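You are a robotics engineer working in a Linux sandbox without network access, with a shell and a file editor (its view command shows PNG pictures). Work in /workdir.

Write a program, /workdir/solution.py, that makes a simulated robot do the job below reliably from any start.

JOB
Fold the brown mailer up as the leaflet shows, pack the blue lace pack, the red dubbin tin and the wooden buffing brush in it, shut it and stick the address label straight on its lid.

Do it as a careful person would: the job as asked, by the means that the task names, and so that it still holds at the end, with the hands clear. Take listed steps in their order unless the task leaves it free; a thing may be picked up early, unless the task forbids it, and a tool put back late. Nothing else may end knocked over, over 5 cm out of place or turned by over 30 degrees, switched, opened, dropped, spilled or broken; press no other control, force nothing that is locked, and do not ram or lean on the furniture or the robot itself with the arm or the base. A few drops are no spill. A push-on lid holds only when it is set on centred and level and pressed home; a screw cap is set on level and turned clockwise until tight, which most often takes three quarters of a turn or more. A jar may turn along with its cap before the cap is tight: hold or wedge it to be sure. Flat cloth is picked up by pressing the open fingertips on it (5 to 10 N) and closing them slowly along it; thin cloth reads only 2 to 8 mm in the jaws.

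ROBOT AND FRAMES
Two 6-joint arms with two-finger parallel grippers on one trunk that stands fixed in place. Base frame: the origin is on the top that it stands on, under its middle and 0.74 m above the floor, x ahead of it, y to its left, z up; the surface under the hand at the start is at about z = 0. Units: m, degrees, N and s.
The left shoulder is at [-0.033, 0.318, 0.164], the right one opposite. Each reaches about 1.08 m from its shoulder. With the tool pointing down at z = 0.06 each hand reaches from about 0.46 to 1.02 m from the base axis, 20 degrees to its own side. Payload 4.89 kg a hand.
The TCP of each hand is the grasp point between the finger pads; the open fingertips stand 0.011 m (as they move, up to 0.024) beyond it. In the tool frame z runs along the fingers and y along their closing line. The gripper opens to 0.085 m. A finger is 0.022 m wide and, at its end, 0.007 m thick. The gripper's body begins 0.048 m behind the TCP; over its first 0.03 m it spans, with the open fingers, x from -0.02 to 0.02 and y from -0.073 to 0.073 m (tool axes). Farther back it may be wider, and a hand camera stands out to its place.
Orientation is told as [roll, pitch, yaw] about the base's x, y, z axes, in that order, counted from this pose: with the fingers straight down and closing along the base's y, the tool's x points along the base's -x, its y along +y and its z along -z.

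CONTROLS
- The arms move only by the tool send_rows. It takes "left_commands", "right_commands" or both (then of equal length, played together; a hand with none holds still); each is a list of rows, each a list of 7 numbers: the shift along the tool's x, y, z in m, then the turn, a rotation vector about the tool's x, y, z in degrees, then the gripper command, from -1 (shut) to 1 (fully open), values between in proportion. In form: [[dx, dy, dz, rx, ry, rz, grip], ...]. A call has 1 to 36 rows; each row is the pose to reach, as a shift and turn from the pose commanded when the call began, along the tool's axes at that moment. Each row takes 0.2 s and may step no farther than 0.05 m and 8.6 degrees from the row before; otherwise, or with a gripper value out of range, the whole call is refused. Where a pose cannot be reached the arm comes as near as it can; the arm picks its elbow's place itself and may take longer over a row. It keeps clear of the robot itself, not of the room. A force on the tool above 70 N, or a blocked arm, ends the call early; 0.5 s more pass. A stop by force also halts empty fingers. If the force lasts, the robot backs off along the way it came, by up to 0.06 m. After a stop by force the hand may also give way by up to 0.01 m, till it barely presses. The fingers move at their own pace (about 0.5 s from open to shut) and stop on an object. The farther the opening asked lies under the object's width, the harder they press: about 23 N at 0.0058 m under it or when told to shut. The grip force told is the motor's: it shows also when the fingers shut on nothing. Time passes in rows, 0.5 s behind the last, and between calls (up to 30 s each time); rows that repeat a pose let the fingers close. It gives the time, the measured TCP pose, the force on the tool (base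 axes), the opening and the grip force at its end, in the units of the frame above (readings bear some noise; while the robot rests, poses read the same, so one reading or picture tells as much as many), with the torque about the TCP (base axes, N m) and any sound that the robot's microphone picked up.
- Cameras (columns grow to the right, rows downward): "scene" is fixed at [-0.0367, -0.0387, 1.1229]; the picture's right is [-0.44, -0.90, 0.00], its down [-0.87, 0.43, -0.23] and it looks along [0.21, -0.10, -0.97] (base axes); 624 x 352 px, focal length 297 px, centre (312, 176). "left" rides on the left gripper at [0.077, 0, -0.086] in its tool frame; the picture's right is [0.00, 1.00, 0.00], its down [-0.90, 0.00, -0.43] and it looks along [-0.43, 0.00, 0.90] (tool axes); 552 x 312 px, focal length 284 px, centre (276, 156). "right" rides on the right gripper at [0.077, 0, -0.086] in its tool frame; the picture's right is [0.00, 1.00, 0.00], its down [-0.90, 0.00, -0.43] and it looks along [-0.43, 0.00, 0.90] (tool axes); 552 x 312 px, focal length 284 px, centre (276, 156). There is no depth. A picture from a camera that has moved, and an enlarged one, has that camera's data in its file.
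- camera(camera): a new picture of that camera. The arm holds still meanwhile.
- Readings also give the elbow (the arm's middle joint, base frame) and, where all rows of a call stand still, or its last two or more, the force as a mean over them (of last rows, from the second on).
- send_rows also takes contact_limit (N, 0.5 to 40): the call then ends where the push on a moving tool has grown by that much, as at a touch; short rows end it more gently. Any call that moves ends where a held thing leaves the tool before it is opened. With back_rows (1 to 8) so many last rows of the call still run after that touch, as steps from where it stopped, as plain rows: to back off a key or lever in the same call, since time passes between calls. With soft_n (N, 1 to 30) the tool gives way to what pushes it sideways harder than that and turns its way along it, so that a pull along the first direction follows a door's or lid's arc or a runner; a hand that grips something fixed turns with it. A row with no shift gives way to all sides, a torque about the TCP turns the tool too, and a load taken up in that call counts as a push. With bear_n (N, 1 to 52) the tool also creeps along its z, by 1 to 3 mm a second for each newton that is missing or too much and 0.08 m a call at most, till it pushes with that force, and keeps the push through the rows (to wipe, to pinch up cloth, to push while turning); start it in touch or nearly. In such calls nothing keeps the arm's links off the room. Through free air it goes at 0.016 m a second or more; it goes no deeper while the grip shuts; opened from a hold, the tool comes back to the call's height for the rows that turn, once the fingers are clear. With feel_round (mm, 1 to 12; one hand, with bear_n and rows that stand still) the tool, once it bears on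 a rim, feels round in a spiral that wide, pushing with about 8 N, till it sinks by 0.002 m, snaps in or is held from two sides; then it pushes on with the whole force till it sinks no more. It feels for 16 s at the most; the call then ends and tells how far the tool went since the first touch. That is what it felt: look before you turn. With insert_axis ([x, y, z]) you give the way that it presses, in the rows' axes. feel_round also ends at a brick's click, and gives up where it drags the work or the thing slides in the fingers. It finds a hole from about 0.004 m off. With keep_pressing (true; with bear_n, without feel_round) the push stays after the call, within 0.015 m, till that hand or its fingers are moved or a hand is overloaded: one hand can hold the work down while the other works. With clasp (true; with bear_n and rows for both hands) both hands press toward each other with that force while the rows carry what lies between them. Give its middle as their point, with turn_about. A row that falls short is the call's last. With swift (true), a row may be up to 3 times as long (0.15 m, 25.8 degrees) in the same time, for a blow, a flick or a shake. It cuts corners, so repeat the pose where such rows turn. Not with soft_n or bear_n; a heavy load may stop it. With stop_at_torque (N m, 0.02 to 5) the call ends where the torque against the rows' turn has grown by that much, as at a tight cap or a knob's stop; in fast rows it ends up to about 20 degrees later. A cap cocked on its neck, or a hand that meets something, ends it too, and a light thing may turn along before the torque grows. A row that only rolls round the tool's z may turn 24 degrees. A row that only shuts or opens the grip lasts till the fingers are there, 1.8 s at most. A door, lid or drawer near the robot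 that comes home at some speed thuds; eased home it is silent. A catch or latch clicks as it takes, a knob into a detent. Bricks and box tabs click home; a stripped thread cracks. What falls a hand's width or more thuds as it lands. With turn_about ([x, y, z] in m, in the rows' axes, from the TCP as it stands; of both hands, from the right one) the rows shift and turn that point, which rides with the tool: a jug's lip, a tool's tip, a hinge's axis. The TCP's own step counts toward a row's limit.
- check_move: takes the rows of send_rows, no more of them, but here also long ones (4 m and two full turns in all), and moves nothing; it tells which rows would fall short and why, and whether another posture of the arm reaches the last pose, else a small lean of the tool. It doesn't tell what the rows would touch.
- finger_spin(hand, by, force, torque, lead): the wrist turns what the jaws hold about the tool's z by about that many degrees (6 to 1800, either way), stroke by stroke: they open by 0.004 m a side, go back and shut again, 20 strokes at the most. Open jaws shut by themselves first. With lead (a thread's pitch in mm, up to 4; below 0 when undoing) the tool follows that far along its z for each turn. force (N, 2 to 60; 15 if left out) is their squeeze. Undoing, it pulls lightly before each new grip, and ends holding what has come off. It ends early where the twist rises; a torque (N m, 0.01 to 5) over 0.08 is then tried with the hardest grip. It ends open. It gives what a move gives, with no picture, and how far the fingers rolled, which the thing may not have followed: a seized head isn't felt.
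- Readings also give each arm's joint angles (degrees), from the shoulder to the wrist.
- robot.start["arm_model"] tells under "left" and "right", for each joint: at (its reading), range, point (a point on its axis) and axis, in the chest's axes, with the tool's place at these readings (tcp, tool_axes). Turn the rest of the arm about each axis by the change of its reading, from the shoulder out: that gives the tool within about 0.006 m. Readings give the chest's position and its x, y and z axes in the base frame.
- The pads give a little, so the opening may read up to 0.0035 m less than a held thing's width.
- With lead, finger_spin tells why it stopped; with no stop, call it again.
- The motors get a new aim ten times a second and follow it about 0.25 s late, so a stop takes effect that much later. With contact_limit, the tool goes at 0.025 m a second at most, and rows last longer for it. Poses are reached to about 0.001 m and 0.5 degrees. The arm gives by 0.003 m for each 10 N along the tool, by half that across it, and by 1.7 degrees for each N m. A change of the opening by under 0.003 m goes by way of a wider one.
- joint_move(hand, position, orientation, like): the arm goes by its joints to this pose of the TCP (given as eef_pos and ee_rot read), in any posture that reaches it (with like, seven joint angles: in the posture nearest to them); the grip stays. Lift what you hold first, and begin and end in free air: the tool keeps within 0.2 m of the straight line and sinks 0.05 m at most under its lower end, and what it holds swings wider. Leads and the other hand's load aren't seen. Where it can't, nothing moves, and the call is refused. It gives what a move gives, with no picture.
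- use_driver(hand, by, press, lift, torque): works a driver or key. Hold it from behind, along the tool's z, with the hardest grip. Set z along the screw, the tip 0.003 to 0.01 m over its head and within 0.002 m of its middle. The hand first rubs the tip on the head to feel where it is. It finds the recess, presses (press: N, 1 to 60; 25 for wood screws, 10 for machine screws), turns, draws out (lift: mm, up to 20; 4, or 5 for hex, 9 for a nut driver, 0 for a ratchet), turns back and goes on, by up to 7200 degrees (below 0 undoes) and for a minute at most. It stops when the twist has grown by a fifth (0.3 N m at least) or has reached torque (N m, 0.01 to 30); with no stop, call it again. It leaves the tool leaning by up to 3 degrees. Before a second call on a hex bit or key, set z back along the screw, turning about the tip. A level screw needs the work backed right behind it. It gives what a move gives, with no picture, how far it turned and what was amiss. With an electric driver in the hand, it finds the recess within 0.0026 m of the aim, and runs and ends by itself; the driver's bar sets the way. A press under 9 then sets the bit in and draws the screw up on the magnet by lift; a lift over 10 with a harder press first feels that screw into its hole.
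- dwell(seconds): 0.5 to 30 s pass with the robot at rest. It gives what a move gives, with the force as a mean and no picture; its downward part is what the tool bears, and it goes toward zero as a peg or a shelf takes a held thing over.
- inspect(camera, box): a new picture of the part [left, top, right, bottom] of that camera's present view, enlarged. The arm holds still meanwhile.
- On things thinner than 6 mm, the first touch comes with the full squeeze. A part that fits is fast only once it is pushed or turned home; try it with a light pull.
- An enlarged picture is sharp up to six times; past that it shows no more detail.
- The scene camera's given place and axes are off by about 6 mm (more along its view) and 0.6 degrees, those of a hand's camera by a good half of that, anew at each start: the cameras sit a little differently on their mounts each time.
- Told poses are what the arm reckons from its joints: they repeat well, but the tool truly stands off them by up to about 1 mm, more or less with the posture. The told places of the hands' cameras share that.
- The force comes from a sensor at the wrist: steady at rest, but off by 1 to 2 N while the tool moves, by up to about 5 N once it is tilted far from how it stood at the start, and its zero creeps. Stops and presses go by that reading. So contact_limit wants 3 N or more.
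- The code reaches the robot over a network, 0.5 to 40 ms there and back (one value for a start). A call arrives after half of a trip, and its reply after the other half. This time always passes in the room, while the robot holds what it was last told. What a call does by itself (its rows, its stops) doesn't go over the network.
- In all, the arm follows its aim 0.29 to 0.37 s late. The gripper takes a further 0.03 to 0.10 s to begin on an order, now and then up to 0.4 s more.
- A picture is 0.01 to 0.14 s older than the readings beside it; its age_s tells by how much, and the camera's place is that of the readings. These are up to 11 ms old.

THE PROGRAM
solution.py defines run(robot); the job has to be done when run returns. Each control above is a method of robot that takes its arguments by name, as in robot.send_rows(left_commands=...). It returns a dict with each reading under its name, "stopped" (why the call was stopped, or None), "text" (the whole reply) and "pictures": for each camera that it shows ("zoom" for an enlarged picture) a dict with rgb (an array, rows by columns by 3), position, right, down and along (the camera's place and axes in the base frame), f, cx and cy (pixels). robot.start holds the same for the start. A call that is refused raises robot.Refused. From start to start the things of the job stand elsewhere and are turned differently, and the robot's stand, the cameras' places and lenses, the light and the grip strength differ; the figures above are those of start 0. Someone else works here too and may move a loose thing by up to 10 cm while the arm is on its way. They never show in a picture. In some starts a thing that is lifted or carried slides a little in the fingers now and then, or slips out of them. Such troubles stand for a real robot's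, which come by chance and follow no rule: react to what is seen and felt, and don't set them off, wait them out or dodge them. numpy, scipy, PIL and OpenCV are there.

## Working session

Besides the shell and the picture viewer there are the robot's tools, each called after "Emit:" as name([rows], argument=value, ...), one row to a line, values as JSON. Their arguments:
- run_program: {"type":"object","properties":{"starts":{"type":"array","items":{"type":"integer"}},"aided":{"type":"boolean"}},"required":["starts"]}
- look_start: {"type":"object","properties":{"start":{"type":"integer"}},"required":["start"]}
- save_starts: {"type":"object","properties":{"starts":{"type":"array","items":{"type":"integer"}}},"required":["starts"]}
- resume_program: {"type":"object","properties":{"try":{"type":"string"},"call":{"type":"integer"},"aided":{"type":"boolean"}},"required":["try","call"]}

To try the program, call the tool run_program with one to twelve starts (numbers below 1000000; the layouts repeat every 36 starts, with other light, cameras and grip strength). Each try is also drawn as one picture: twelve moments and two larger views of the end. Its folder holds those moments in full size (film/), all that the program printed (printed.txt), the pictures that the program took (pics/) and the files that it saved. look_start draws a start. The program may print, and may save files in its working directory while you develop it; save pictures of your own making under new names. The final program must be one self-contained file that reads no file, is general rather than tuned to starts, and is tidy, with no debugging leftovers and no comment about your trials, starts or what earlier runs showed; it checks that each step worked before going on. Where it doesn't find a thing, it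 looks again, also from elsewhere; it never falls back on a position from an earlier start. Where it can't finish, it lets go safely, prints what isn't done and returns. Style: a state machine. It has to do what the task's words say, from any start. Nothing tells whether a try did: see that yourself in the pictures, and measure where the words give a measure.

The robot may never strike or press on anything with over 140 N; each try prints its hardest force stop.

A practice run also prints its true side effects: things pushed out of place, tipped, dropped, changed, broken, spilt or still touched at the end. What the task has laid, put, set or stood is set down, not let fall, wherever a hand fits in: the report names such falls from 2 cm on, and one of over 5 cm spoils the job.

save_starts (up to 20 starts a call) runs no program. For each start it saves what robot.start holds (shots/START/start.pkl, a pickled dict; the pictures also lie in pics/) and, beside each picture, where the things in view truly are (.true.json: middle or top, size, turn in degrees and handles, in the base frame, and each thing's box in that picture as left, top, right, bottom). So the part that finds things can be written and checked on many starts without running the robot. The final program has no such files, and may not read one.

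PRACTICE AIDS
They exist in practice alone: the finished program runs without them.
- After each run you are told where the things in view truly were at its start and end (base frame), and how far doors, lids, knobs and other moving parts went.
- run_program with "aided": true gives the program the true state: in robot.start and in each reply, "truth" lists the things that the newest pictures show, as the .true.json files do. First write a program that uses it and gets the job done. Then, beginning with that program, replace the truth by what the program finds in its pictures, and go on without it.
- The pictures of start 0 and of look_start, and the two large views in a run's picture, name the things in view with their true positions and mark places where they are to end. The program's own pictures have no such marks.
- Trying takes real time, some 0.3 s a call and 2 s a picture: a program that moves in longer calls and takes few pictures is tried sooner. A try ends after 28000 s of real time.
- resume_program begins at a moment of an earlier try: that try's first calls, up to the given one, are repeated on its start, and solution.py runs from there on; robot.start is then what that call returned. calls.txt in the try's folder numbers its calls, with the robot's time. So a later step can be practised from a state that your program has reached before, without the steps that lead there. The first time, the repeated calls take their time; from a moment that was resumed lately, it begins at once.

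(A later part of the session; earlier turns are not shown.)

View /workdir/pics/grid0.png

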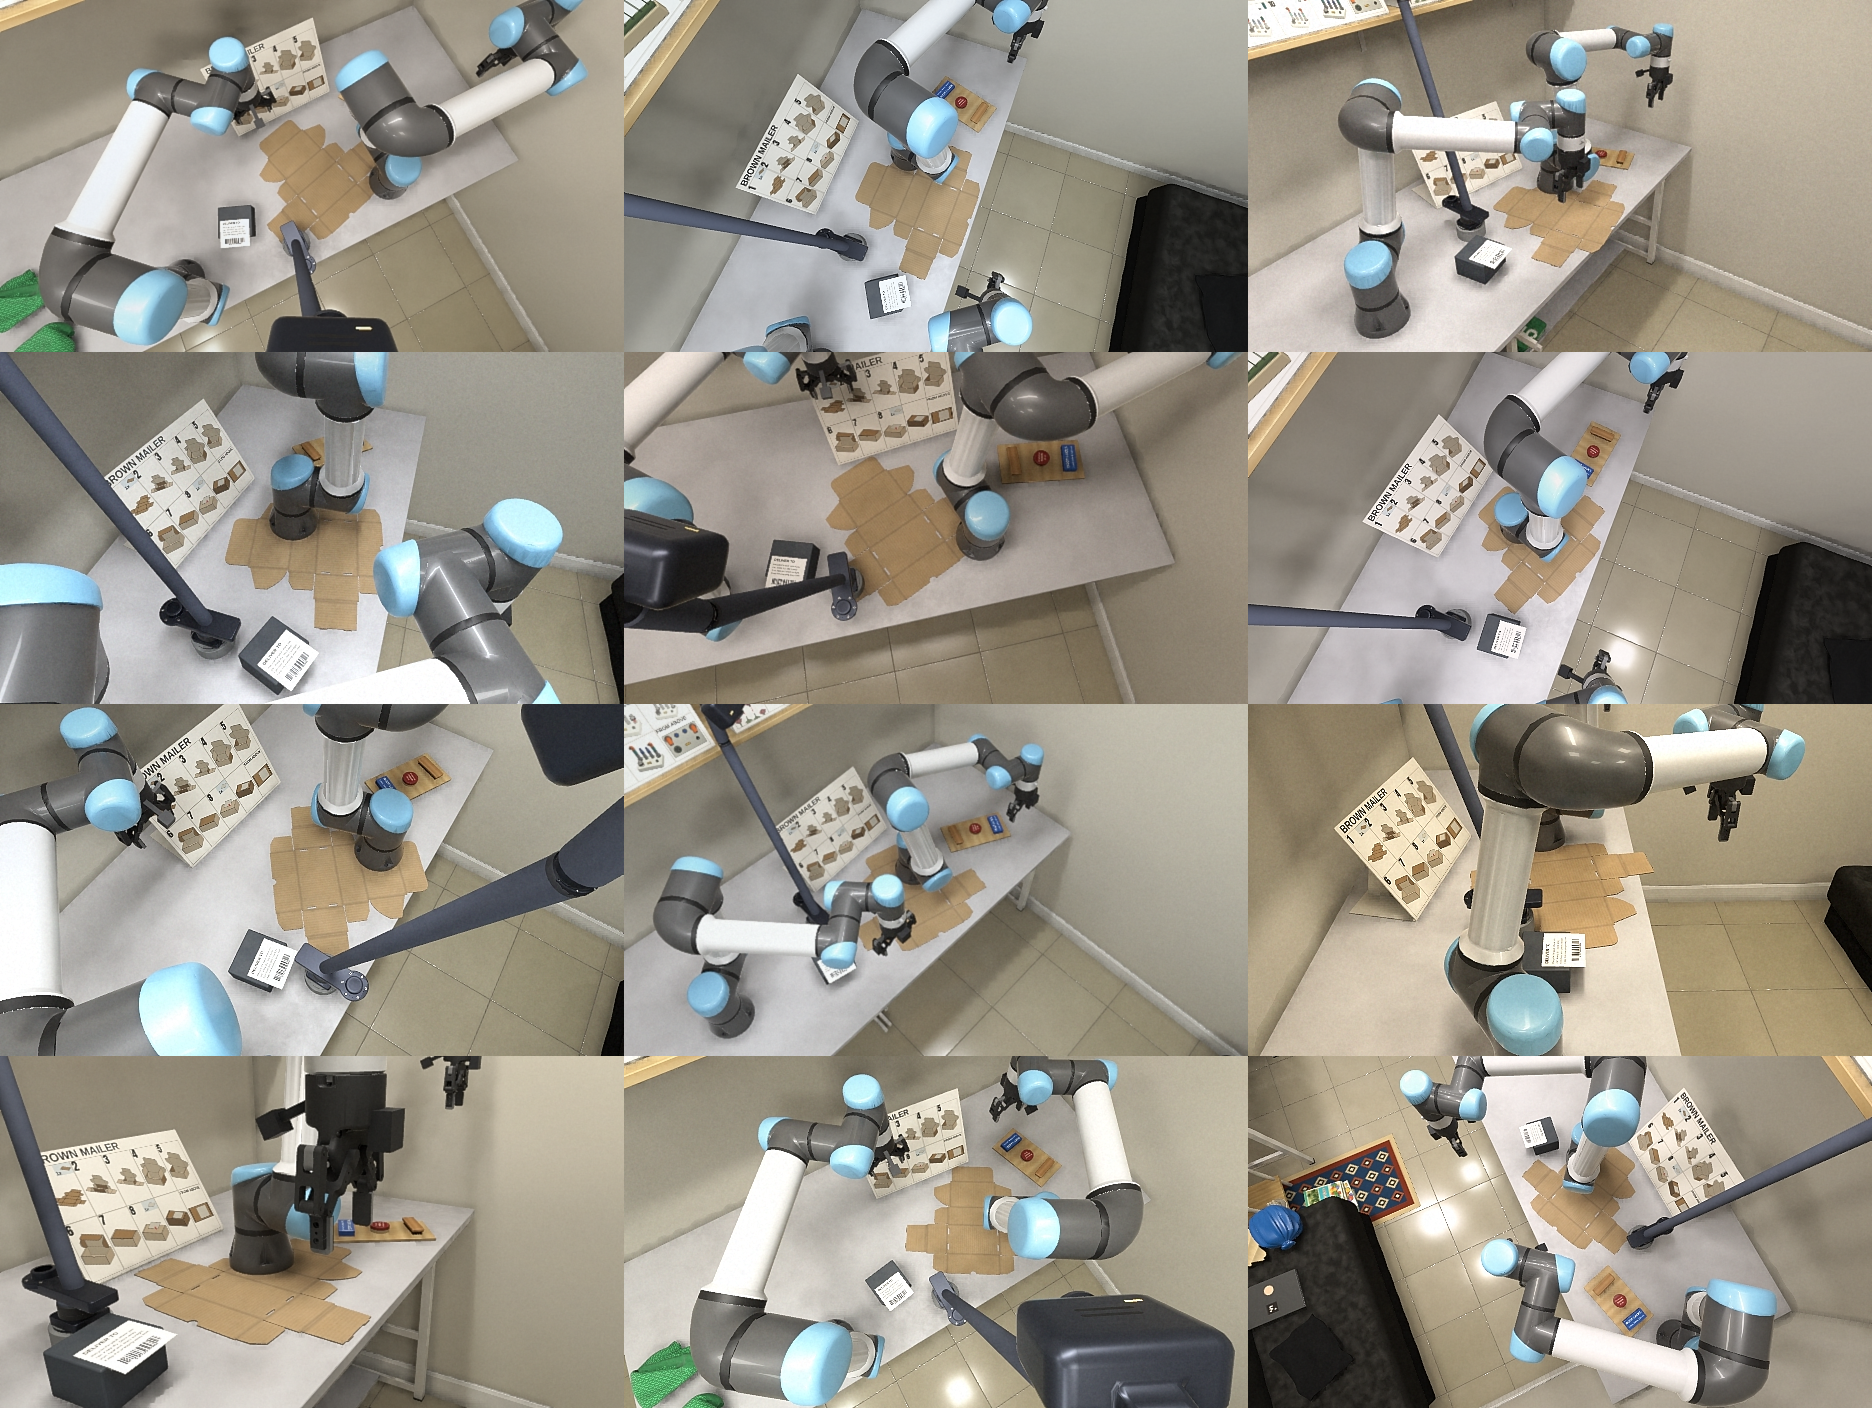

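View /workdir/pics/grid1.png

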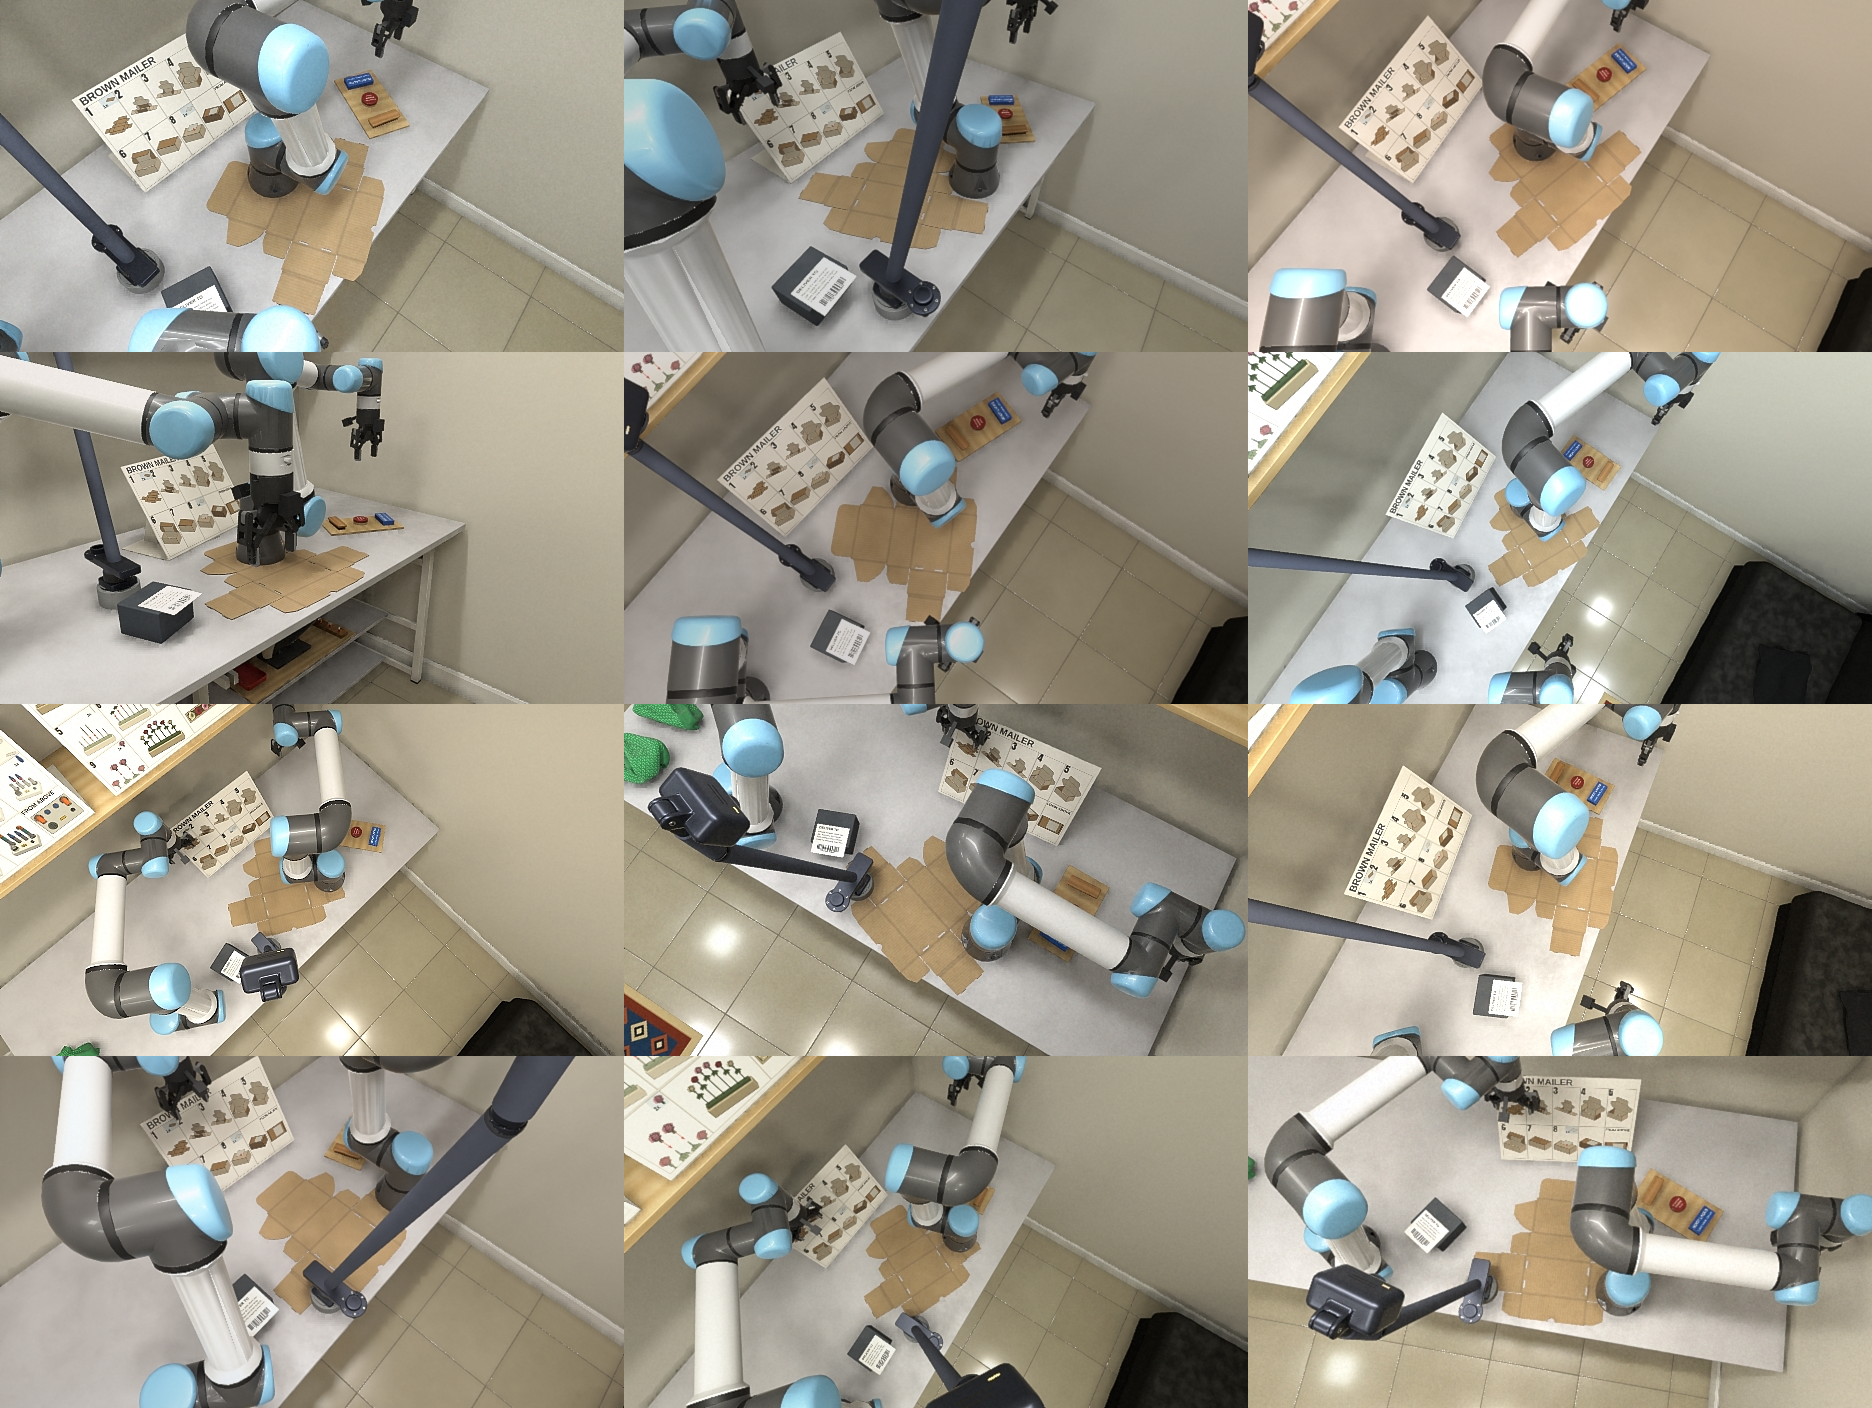

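View /workdir/pics/grid2.png

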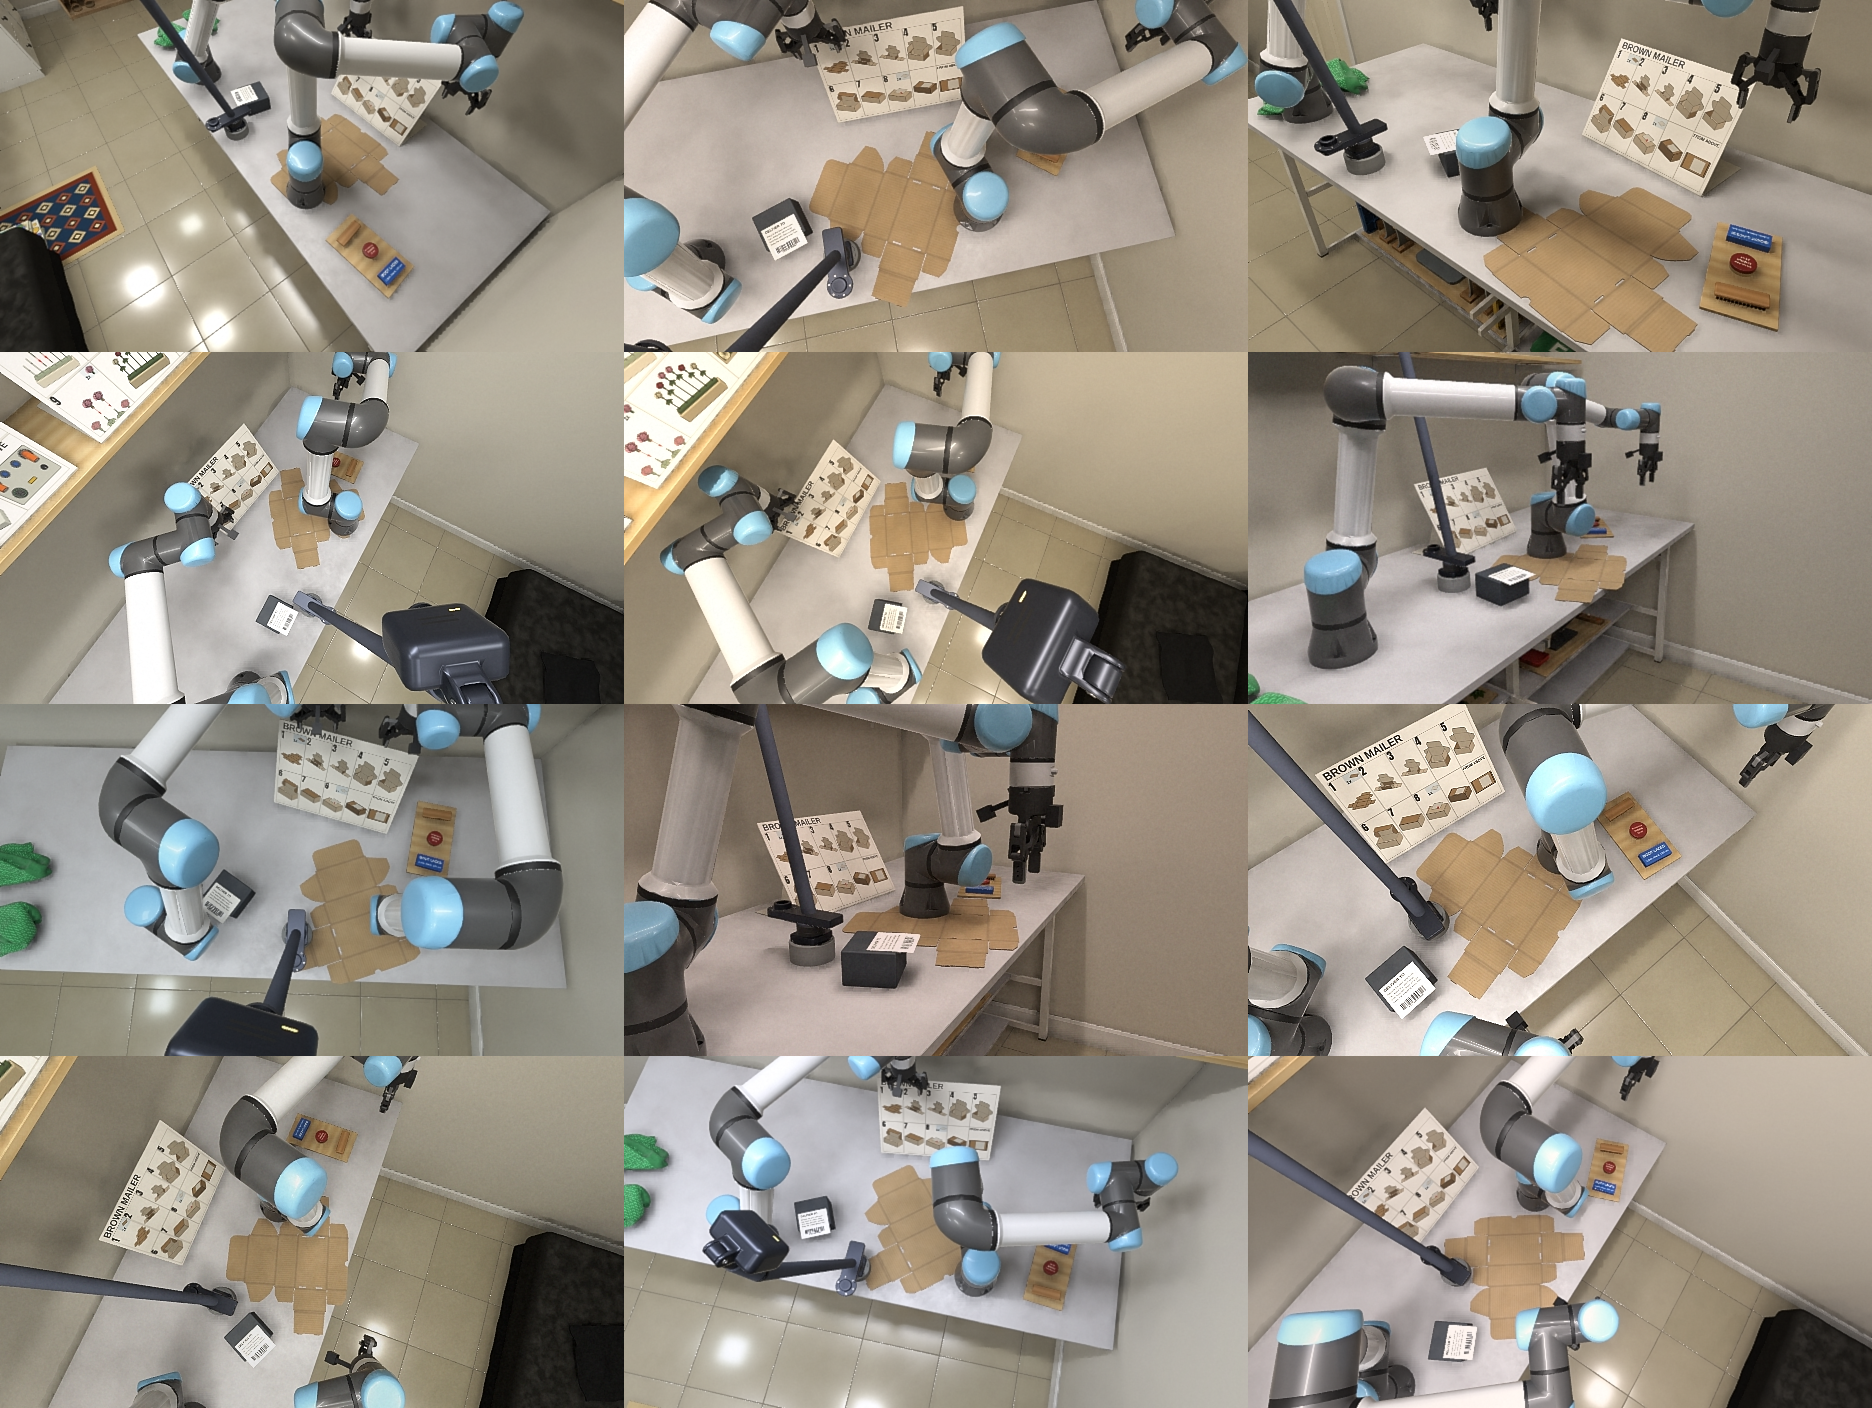

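```bash
cd /workdir && cat > solution.py <<'E'
import json
def run(robot):
    for t in robot.start['truth']: print(t)
    for b in ([335,35,490,200],[340,45,400,100],[385,50,445,110],[430,60,490,130],[335,95,395,150],[375,105,435,165],[415,125,475,190],[230,180,460,352]):
        r=robot.inspect(camera='scene',box=b)
    print(r['text'])
    for t in r['truth']: print(t)
    print({k:(v if k!='rgb' else v.shape) for k,v in r['pictures']['zoom'].items()})
    print(r.keys())
E
python3 -c "
import json,numpy as np,collections
D=collections.defaultdict(list)
for s in range(36):
  for c in ['scene','left','right']:
    T={t['name']:t for t in json.load(open(f'shots/{s}/pics/000_{c}.true.json'))['things']}
    if 'goods board' in T and c=='scene': print(s,T['goods board'])
    if 'brown mailer' not in T: continue
    m=T['brown mailer']; a=np.radians(m['yaw']); R=np.array([[np.cos(a),-np.sin(a),0],[np.sin(a),np.cos(a),0],[0,0,1]]); c0=np.array(m['centre']);c0[2]=0
    for n,t in T.items():
        if 'pivot' in t:
            h=t.get('handles',[[np.nan]*3])[0]
            D[n].append(np.r_[(np.array(t['centre'])-c0)@R*1000,(np.array(t['pivot'])-c0)@R*1000,np.array(t['axis'])@R,(np.array(h)-c0)@R*1000,t['shut_open'],t['now']])
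np.set_printoptions(precision=1,suppress=True,linewidth=200)
for n in sorted(D): print(n[13:].ljust(18),len(D[n]),np.mean(D[n],0))
"
```

```text
1 {'name': 'goods board', 'centre': [0.188, 0.709, 0.005], 'size': [0.14, 0.27, 0.009], 'yaw': -106.0, 'tilt': 0, 'foot_top_z': [0.0, 0.009], 'box': [308, 76, 373, 133]}
2 {'name': 'goods board', 'centre': [0.102, 0.713, 0.005], 'size': [0.14, 0.27, 0.009], 'yaw': -74.0, 'tilt': 0, 'foot_top_z': [0.0, 0.009], 'box': [344, 147, 387, 170]}
3 {'name': 'goods board', 'centre': [0.08, 0.807, 0.005], 'size': [0.14, 0.27, 0.009], 'yaw': 134.0, 'tilt': 0, 'foot_top_z': [0.0, 0.009], 'box': [292, 85, 373, 114]}
4 {'name': 'goods board', 'centre': [0.268, -0.676, 0.005], 'size': [0.14, 0.27, 0.009], 'yaw': -8.0, 'tilt': 0, 'foot_top_z': [0.0, 0.009], 'box': [373, 88, 461, 132]}
5 {'name': 'goods board', 'centre': [0.212, 0.818, 0.005], 'size': [0.14, 0.27, 0.009], 'yaw': -7.0, 'tilt': 0, 'foot_top_z': [0.0, 0.009], 'box': [322, 69, 373, 135]}
6 {'name': 'goods board', 'centre': [0.105, -0.721, 0.005], 'size': [0.14, 0.27, 0.009], 'yaw': 153.0, 'tilt': 0, 'foot_top_z': [0.0, 0.009], 'box': [364, 49, 452, 96]}
7 {'name': 'goods board', 'centre': [0.104, 0.739, 0.005], 'size': [0.14, 0.27, 0.009], 'yaw': 154.0, 'tilt': 0, 'foot_top_z': [0.0, 0.009], 'box': [316, 108, 387, 149]}
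8 {'name': 'goods board', 'centre': [0.088, 0.718, 0.005], 'size': [0.14, 0.27, 0.009], 'yaw': -160.0, 'tilt': 0, 'foot_top_z': [0.0, 0.009]}
9 {'name': 'goods board', 'centre': [0.22, 0.736, 0.005], 'size': [0.14, 0.27, 0.009], 'yaw': -57.0, 'tilt': 0, 'foot_top_z': [0.0, 0.009], 'box': [334, 165, 436, 187]}
10 {'name': 'goods board', 'centre': [0.327, -0.6, 0.005], 'size': [0.14, 0.27, 0.009], 'yaw': 106.0, 'tilt': 0, 'foot_top_z': [0.0, 0.009], 'box': [368, 72, 438, 131]}
12 {'name': 'goods board', 'centre': [0.118, 0.827, 0.005], 'size': [0.14, 0.27, 0.009], 'yaw': -120.0, 'tilt': 0, 'foot_top_z': [0.0, 0.009], 'box': [334, 70, 410, 139]}
13 {'name': 'goods board', 'centre': [0.131, -0.743, 0.005], 'size': [0.14, 0.27, 0.009], 'yaw': 41.0, 'tilt': 0, 'foot_top_z': [0.0, 0.009], 'box': [356, 95, 412, 144]}
14 {'name': 'goods board', 'centre': [0.129, 0.742, 0.005], 'size': [0.14, 0.27, 0.009], 'yaw': 164.0, 'tilt': 0, 'foot_top_z': [0.0, 0.009], 'box': [317, 43, 399, 112]}
15 {'name': 'goods board', 'centre': [0.128, 0.845, 0.005], 'size': [0.14, 0.27, 0.009], 'yaw': 148.0, 'tilt': 0, 'foot_top_z': [0.0, 0.009], 'box': [322, 164, 404, 184]}
16 {'name': 'goods board', 'centre': [0.117, 0.725, 0.005], 'size': [0.14, 0.27, 0.009], 'yaw': 160.0, 'tilt': 0, 'foot_top_z': [0.0, 0.009], 'box': [311, 39, 398, 110]}
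17 {'name': 'goods board', 'centre': [0.199, 0.732, 0.005], 'size': [0.14, 0.27, 0.009], 'yaw': -93.0, 'tilt': 0, 'foot_top_z': [0.0, 0.009], 'box': [313, 83, 373, 139]}
19 {'name': 'goods board', 'centre': [0.251, -0.601, 0.005], 'size': [0.14, 0.27, 0.009], 'yaw': -91.0, 'tilt': 0, 'foot_top_z': [0.0, 0.009], 'box': [403, 161, 486, 259]}
20 {'name': 'goods board', 'centre': [0.117, 0.739, 0.005], 'size': [0.14, 0.27, 0.009], 'yaw': 84.0, 'tilt': 0, 'foot_top_z': [0.0, 0.009], 'box': [296, 54, 367, 111]}
21 {'name': 'goods board', 'centre': [0.313, -0.525, 0.005], 'size': [0.14, 0.27, 0.009], 'yaw': 14.0, 'tilt': 0, 'foot_top_z': [0.0, 0.009], 'box': [324, 56, 366, 115]}
22 {'name': 'goods board', 'centre': [0.165, -0.619, 0.005], 'size': [0.14, 0.27, 0.009], 'yaw': 95.0, 'tilt': 0, 'foot_top_z': [0.0, 0.009], 'box': [342, 131, 371, 159]}
23 {'name': 'goods board', 'centre': [0.359, -0.559, 0.005], 'size': [0.14, 0.27, 0.009], 'yaw': -23.0, 'tilt': 0, 'foot_top_z': [0.0, 0.009], 'box': [388, 112, 476, 186]}
25 {'name': 'goods board', 'centre': [0.252, -0.71, 0.005], 'size': [0.14, 0.27, 0.009], 'yaw': 50.0, 'tilt': 0, 'foot_top_z': [0.0, 0.009], 'box': [392, 87, 444, 176]}
26 {'name': 'goods board', 'centre': [0.261, -0.954, 0.005], 'size': [0.14, 0.27, 0.009], 'yaw': 107.0, 'tilt': 0, 'foot_top_z': [0.0, 0.009], 'box': [451, 222, 534, 332]}
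27 {'name': 'goods board', 'centre': [0.246, -0.688, 0.005], 'size': [0.14, 0.27, 0.009], 'yaw': 94.0, 'tilt': 0, 'foot_top_z': [0.0, 0.009], 'box': [331, 99, 364, 132]}
28 {'name': 'goods board', 'centre': [0.207, -0.651, 0.005], 'size': [0.14, 0.27, 0.009], 'yaw': -75.0, 'tilt': 0, 'foot_top_z': [0.0, 0.009]}
29 {'name': 'goods board', 'centre': [0.048, 0.791, 0.005], 'size': [0.14, 0.27, 0.009], 'yaw': 38.0, 'tilt': 0, 'foot_top_z': [0.0, 0.009], 'box': [332, 167, 366, 187]}
30 {'name': 'goods board', 'centre': [0.346, -0.46, 0.005], 'size': [0.14, 0.27, 0.009], 'yaw': -100.0, 'tilt': 0, 'foot_top_z': [0.0, 0.009], 'box': [406, 97, 457, 173]}
31 {'name': 'goods board', 'centre': [0.105, 0.752, 0.005], 'size': [0.14, 0.27, 0.009], 'yaw': 19.0, 'tilt': 0, 'foot_top_z': [0.0, 0.009], 'box': [333, 173, 377, 195]}
32 {'name': 'goods board', 'centre': [0.157, 0.632, 0.005], 'size': [0.14, 0.27, 0.009], 'yaw': 83.0, 'tilt': 0, 'foot_top_z': [0.0, 0.009], 'box': [348, 87, 434, 176]}
33 {'name': 'goods board', 'centre': [0.123, 0.75, 0.005], 'size': [0.14, 0.27, 0.009], 'yaw': -90.0, 'tilt': 0, 'foot_top_z': [0.0, 0.009], 'box': [286, 57, 358, 107]}
34 {'name': 'goods board', 'centre': [0.141, -0.682, 0.005], 'size': [0.14, 0.27, 0.009], 'yaw': 84.0, 'tilt': 0, 'foot_top_z': [0.0, 0.009], 'box': [399, 188, 453, 255]}
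35 {'name': 'goods board', 'centre': [0.245, 0.676, 0.005], 'size': [0.14, 0.27, 0.009], 'yaw': 20.0, 'tilt': 0, 'foot_top_z': [0.0, 0.009], 'box': [338, 82, 381, 146]}
back wall          24 [ 0.3 97.5  2.  -0.  58.9  2.   1.   0.   0.   nan  nan  nan 90.   0.   0. ]
front wall         45 [ -0.2 -97.2   2.   -0.  -58.9   2.   -1.    0.    0.    nan   nan   nan  90.    0.    0. ]
left back ear      45 [-126.6   96.     2.  -100.    98.2    2.    -0.     1.     0.  -146.9   92.2    2.    90.     0.     0. ]
left front ear     57 [-126.7  -95.8    2.  -100.1  -97.8    2.     0.     1.     0.  -147.1  -91.7    2.    90.     0.     0. ]
left inner wall    69 [-225.1    0.4    2.  -187.     0.4    2.     0.     1.     0.  -255.5    0.4    2.    90.     0.     0. ]
left lid wing      39 [-121.1  192.9    2.   -92.3  191.8    2.    -0.     1.     0.  -152.3  203.6    2.    90.     0.     0. ]
left outer wall    69 [-141.9    0.2    2.  -103.3    0.2    2.     0.     1.     0.     nan    nan    nan   90.     0.     0. ]
left wall top      69 [-183.8    0.4    2.  -180.3    0.4    2.     0.     1.     0.     nan    nan    nan   90.     0.     0. ]
lid                39 [ -0.  193.4   2.    0.1 136.1   2.    1.    0.    0.    nan   nan   nan  90.    0.    0. ]
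right back ear     24 [126.7  95.8   2.  100.2  97.9   2.   -0.   -1.    0.  147.1  91.9   2.   90.    0.    0. ]
right front ear    42 [126.1 -96.6   2.   99.6 -98.4   2.   -0.   -1.    0.  146.7 -92.7   2.   90.    0.    0. ]
right inner wall   39 [225.   -0.7   2.  187.1  -0.6   2.   -0.   -1.    0.  255.5  -0.8   2.   90.    0.    0. ]
right lid wing     27 [121.1 192.8   2.   92.1 191.5   2.   -0.   -1.    0.  152.3 203.3   2.   90.    0.    0. ]
right outer wall   33 [141.9  -0.4   2.  103.3  -0.2   2.   -0.   -1.    0.    nan   nan   nan  90.    0.    0. ]
right wall top     33 [183.7  -0.6   2.  180.2  -0.6   2.   -0.   -1.    0.    nan   nan   nan  90.    0.    0. ]
tuck flap          39 [ -0.1 285.6   2.   -0.1 250.5   2.    1.   -0.    0.    0.1 312.7   2.   90.    0.    0. ]
```

Emit:
run_program(starts=[26], aided=true)

```text
start 26: the program ran to its end; ended at 0 s after 8 calls; force stops 0; side effects: none; picture: runs/003_start26/film.png
truly, at the start (base frame, m): brown mailer middle [0.053, -0.673, 0.002], turned -96.0 degrees; blue lace pack middle [0.348, -0.928, 0.018], turned 103.0 degrees; brown mailer inside top [0.057, -0.674, 0.003], turned -96.0 degrees; red dubbin tin middle [0.26, -0.949, 0.018], turned 99.0 degrees; wooden buffing brush middle [0.175, -0.979, 0.019], turned 110.0 degrees; address label middle [0.138, -0.174, 0.075], turned -117.0 degrees; goods board middle [0.261, -0.954, 0.005], turned 107.0 degrees; brown mailer right lid wing middle [0.232, -0.815, 0.002], turned to 0.0 degrees (shut 90.0, open 0.0); brown mailer tuck flap middle [0.337, -0.705, 0.002], turned to -0.0 degrees (shut 90.0, open 0.0); brown mailer lid middle [0.246, -0.695, 0.002], turned to -0.0 degrees (shut 90.0, open 0.0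); brown mailer right back ear middle [0.135, -0.81, 0.002], turned to 0.0 degrees (shut 90.0, open 0.0); label feeder middle [0.171, -0.191, 0.038], turned -117.0 degrees; brown mailer back wall middle [0.15, -0.684, 0.002], turned to -0.0 degrees (shut 90.0, open 0.0); mailer leaflet middle [0.567, -0.58, 0.133], turned -98.0 degrees; brown mailer right wall top middle [0.033, -0.856, 0.002], turned to 0.0 degrees (shut 90.0, open 0.0)
truly, at the end (base frame, m): brown mailer middle [0.053, -0.673, 0.002], turned -96.0 degrees; blue lace pack middle [0.348, -0.928, 0.018], turned 103.0 degrees; brown mailer inside top [0.057, -0.674, 0.003], turned -96.0 degrees; red dubbin tin middle [0.26, -0.949, 0.018], turned 99.0 degrees; wooden buffing brush middle [0.175, -0.979, 0.019], turned 110.0 degrees; address label middle [0.138, -0.174, 0.075], turned -117.0 degrees; goods board middle [0.261, -0.954, 0.005], turned 107.0 degrees; brown mailer right lid wing middle [0.232, -0.815, 0.002], turned to 0.0 degrees (shut 90.0, open 0.0); brown mailer tuck flap middle [0.337, -0.705, 0.002], turned to -0.0 degrees (shut 90.0, open 0.0); brown mailer lid middle [0.246, -0.695, 0.002], turned to -0.0 degrees (shut 90.0, open 0.0); brown mailer right back ear middle [0.135, -0.81, 0.002], turned to 0.0 degrees (shut 90.0, open 0.0); label feeder middle [0.171, -0.191, 0.038], turned -117.0 degrees; brown mailer back wall middle [0.15, -0.684, 0.002], turned to -0.0 degrees (shut 90.0, open 0.0); mailer leaflet middle [0.567, -0.58, 0.133], turned -98.0 degrees; brown mailer right wall top middle [0.033, -0.856, 0.002], turned to 0.0 degrees (shut 90.0, open 0.0)
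truly, parts that move: brown mailer right lid wing turns from 90 (shut) to 0 (open) degrees: 0 at the start, 0 to 0 on the way, 0 at the end; brown mailer tuck flap turns from 90 (shut) to 0 (open) degrees: -0 at the start, -0 to -0 on the way, -0 at the end; brown mailer lid turns from 90 (shut) to 0 (open) degrees: -0 at the start, -0 to -0 on the way, -0 at the end; brown mailer right back ear turns from 90 (shut) to 0 (open) degrees: 0 at the start, 0 to 0 on the way, 0 at the end; brown mailer back wall turns from 90 (shut) to 0 (open) degrees: -0 at the start, -0 to -0 on the way, -0 at the end; brown mailer right wall top turns from 90 (shut) to 0 (open) degrees: 0 at the start, 0 to 0 on the way, 0 at the end
 'size': [0.162, 0.091], 'yaw': -96.0}
{'name': 'red dubbin tin', 'centre': [0.26, -0.949, 0.018], 'size': [0.053, 0.053, 0.018], 'yaw': 99.0, 'tilt': 0, 'foot_top_z': [0.009, 0.027]}
{'name': 'wooden buffing brush', 'centre': [0.175, -0.979, 0.019], 'size': [0.1, 0.034, 0.019], 'yaw': 110.0, 'tilt': 0, 'foot_top_z': [0.009, 0.028]}
{'name': 'address label', 'centre': [0.138, -0.174, 0.075], 'size': [0.1, 0.092, 0.0], 'yaw': -117.0, 'tilt': 0, 'foot_top_z': [0.074, 0.076]}
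{'name': 'goods board', 'centre': [0.261, -0.954, 0.005], 'size': [0.14, 0.27, 0.009], 'yaw': 107.0, 'tilt': 0, 'foot_top_z': [0.0, 0.009]}
{'name': 'brown mailer right lid wing', 'centre': [0.232, -0.815, 0.002], 'handles': [[0.239, -0.847, 0.002]], 'moves': 'turns', 'axis': [-0.99, 0.11, 0.0], 'pivot': [0.234, -0.786, 0.002], 'now': 0.0, 'shut_open': [90.0, 0.0]}
{'name': 'brown mailer tuck flap', 'centre': [0.337, -0.705, 0.002], 'handles': [[0.364, -0.708, 0.002]], 'moves': 'turns', 'axis': [-0.11, -0.99, 0.0], 'pivot': [0.302, -0.701, 0.002], 'now': -0.0, 'shut_open': [90.0, 0.0]}
{'name': 'brown mailer lid', 'centre': [0.246, -0.695, 0.002], 'moves': 'turns', 'axis': [-0.11, -0.99, 0.0], 'pivot': [0.188, -0.689, 0.002], 'now': -0.0, 'shut_open': [90.0, 0.0]}
{'name': 'brown mailer right back ear', 'centre': [0.135, -0.81, 0.002], 'handles': [[0.129, -0.83, 0.002]], 'moves': 'turns', 'axis': [-0.99, 0.11, 0.0], 'pivot': [0.14, -0.784, 0.002], 'now': 0.0, 'shut_open': [90.0, 0.0]}
{'name': 'label feeder', 'centre': [0.171, -0.191, 0.038], 'size': [0.12, 0.118, 0.075], 'yaw': -117.0, 'tilt': 0, 'foot_top_z': [0.0, 0.075]}
{'name': 'brown mailer back wall', 'centre': [0.15, -0.684, 0.002], 'moves': 'turns', 'axis': [-0.11, -0.99, 0.0], 'pivot': [0.112, -0.68, 0.002], 'now': -0.0, 'shut_open': [90.0, 0.0]}
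{'name': 'mailer leaflet', 'centre': [0.567, -0.58, 0.133], 'size': [0.42, 0.193, 0.265], 'yaw': -98.0, 'tilt': 0, 'foot_top_z': [0.0, 0.265]}
{'name': 'brown mailer right wall top', 'centre': [0.033, -0.856, 0.002], 'moves': 'turns', 'axis': [-0.99, 0.11, 0.0], 'pivot': [0.033, -0.852, 0.002], 'now': 0.0, 'shut_open': [90.0, 0.0]}
{'position': array([-0.5305, -1.1076,  0.7195]), 'right': array([ 0.6348, -0.7727,  0.    ]), 'down': array([-0.4305, -0.3537, -0.8304]), 'along': array([ 0.6416,  0.5271, -0.5572]), 'f': 989.6, 'cx': 244.5, 'cy': -8.2, 'age_s': 0.132, 'rgb': (352, 624, 3)}
dict_keys(['stopped', 'text', '2.05 times; it has an f, cx and cy of its own', 'truth', 'pictures'])
```

```bash
cd /workdir && ls -R runs/003_start26 | head -60; cat runs/003_start26/calls.txt; python3 -c "
import cv2,glob,numpy as np
fs=sorted(glob.glob('runs/003_start26/pics/*zoom*.png'))
ims=[cv2.imread(f) for f in fs]; print([i.shape for i in ims])
cv2.imwrite('pics/leaf.png',np.vstack([np.hstack(ims[1:4]),np.hstack(ims[4:7]),np.hstack([ims[0],ims[7],ims[7]])]))
"
```

```text
runs/003_start26:
calls.txt
film
film.png
pics
printed.txt
solution.py

runs/003_start26/film:
00_0s.png
01_0s.png
02_0s.png
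03_0s.png
04_0s.png
05_0s.png
06_0s.png
07_0s.png
08_0s.png
09_0s.png
10_0s.png
11_0s.png

runs/003_start26/pics:
000_left.json
000_left.png
000_right.json
000_right.png
000_scene.json
000_scene.png
001_zoom.json
001_zoom.png
002_zoom.json
002_zoom.png
003_zoom.json
003_zoom.png
004_zoom.json
004_zoom.png
005_zoom.json
005_zoom.png
006_zoom.json
006_zoom.png
007_zoom.json
007_zoom.png
008_zoom.json
008_zoom.png
1 0.0 s inspect
2 0.1 s inspect
3 0.1 s inspect
4 0.1 s inspect
5 0.2 s inspect
6 0.2 s inspect
7 0.2 s inspect
8 0.2 s inspect
[(352, 624, 3), (352, 624, 3), (352, 624, 3), (352, 624, 3), (352, 624, 3), (352, 624, 3), (352, 624, 3), (352, 624, 3)]
```

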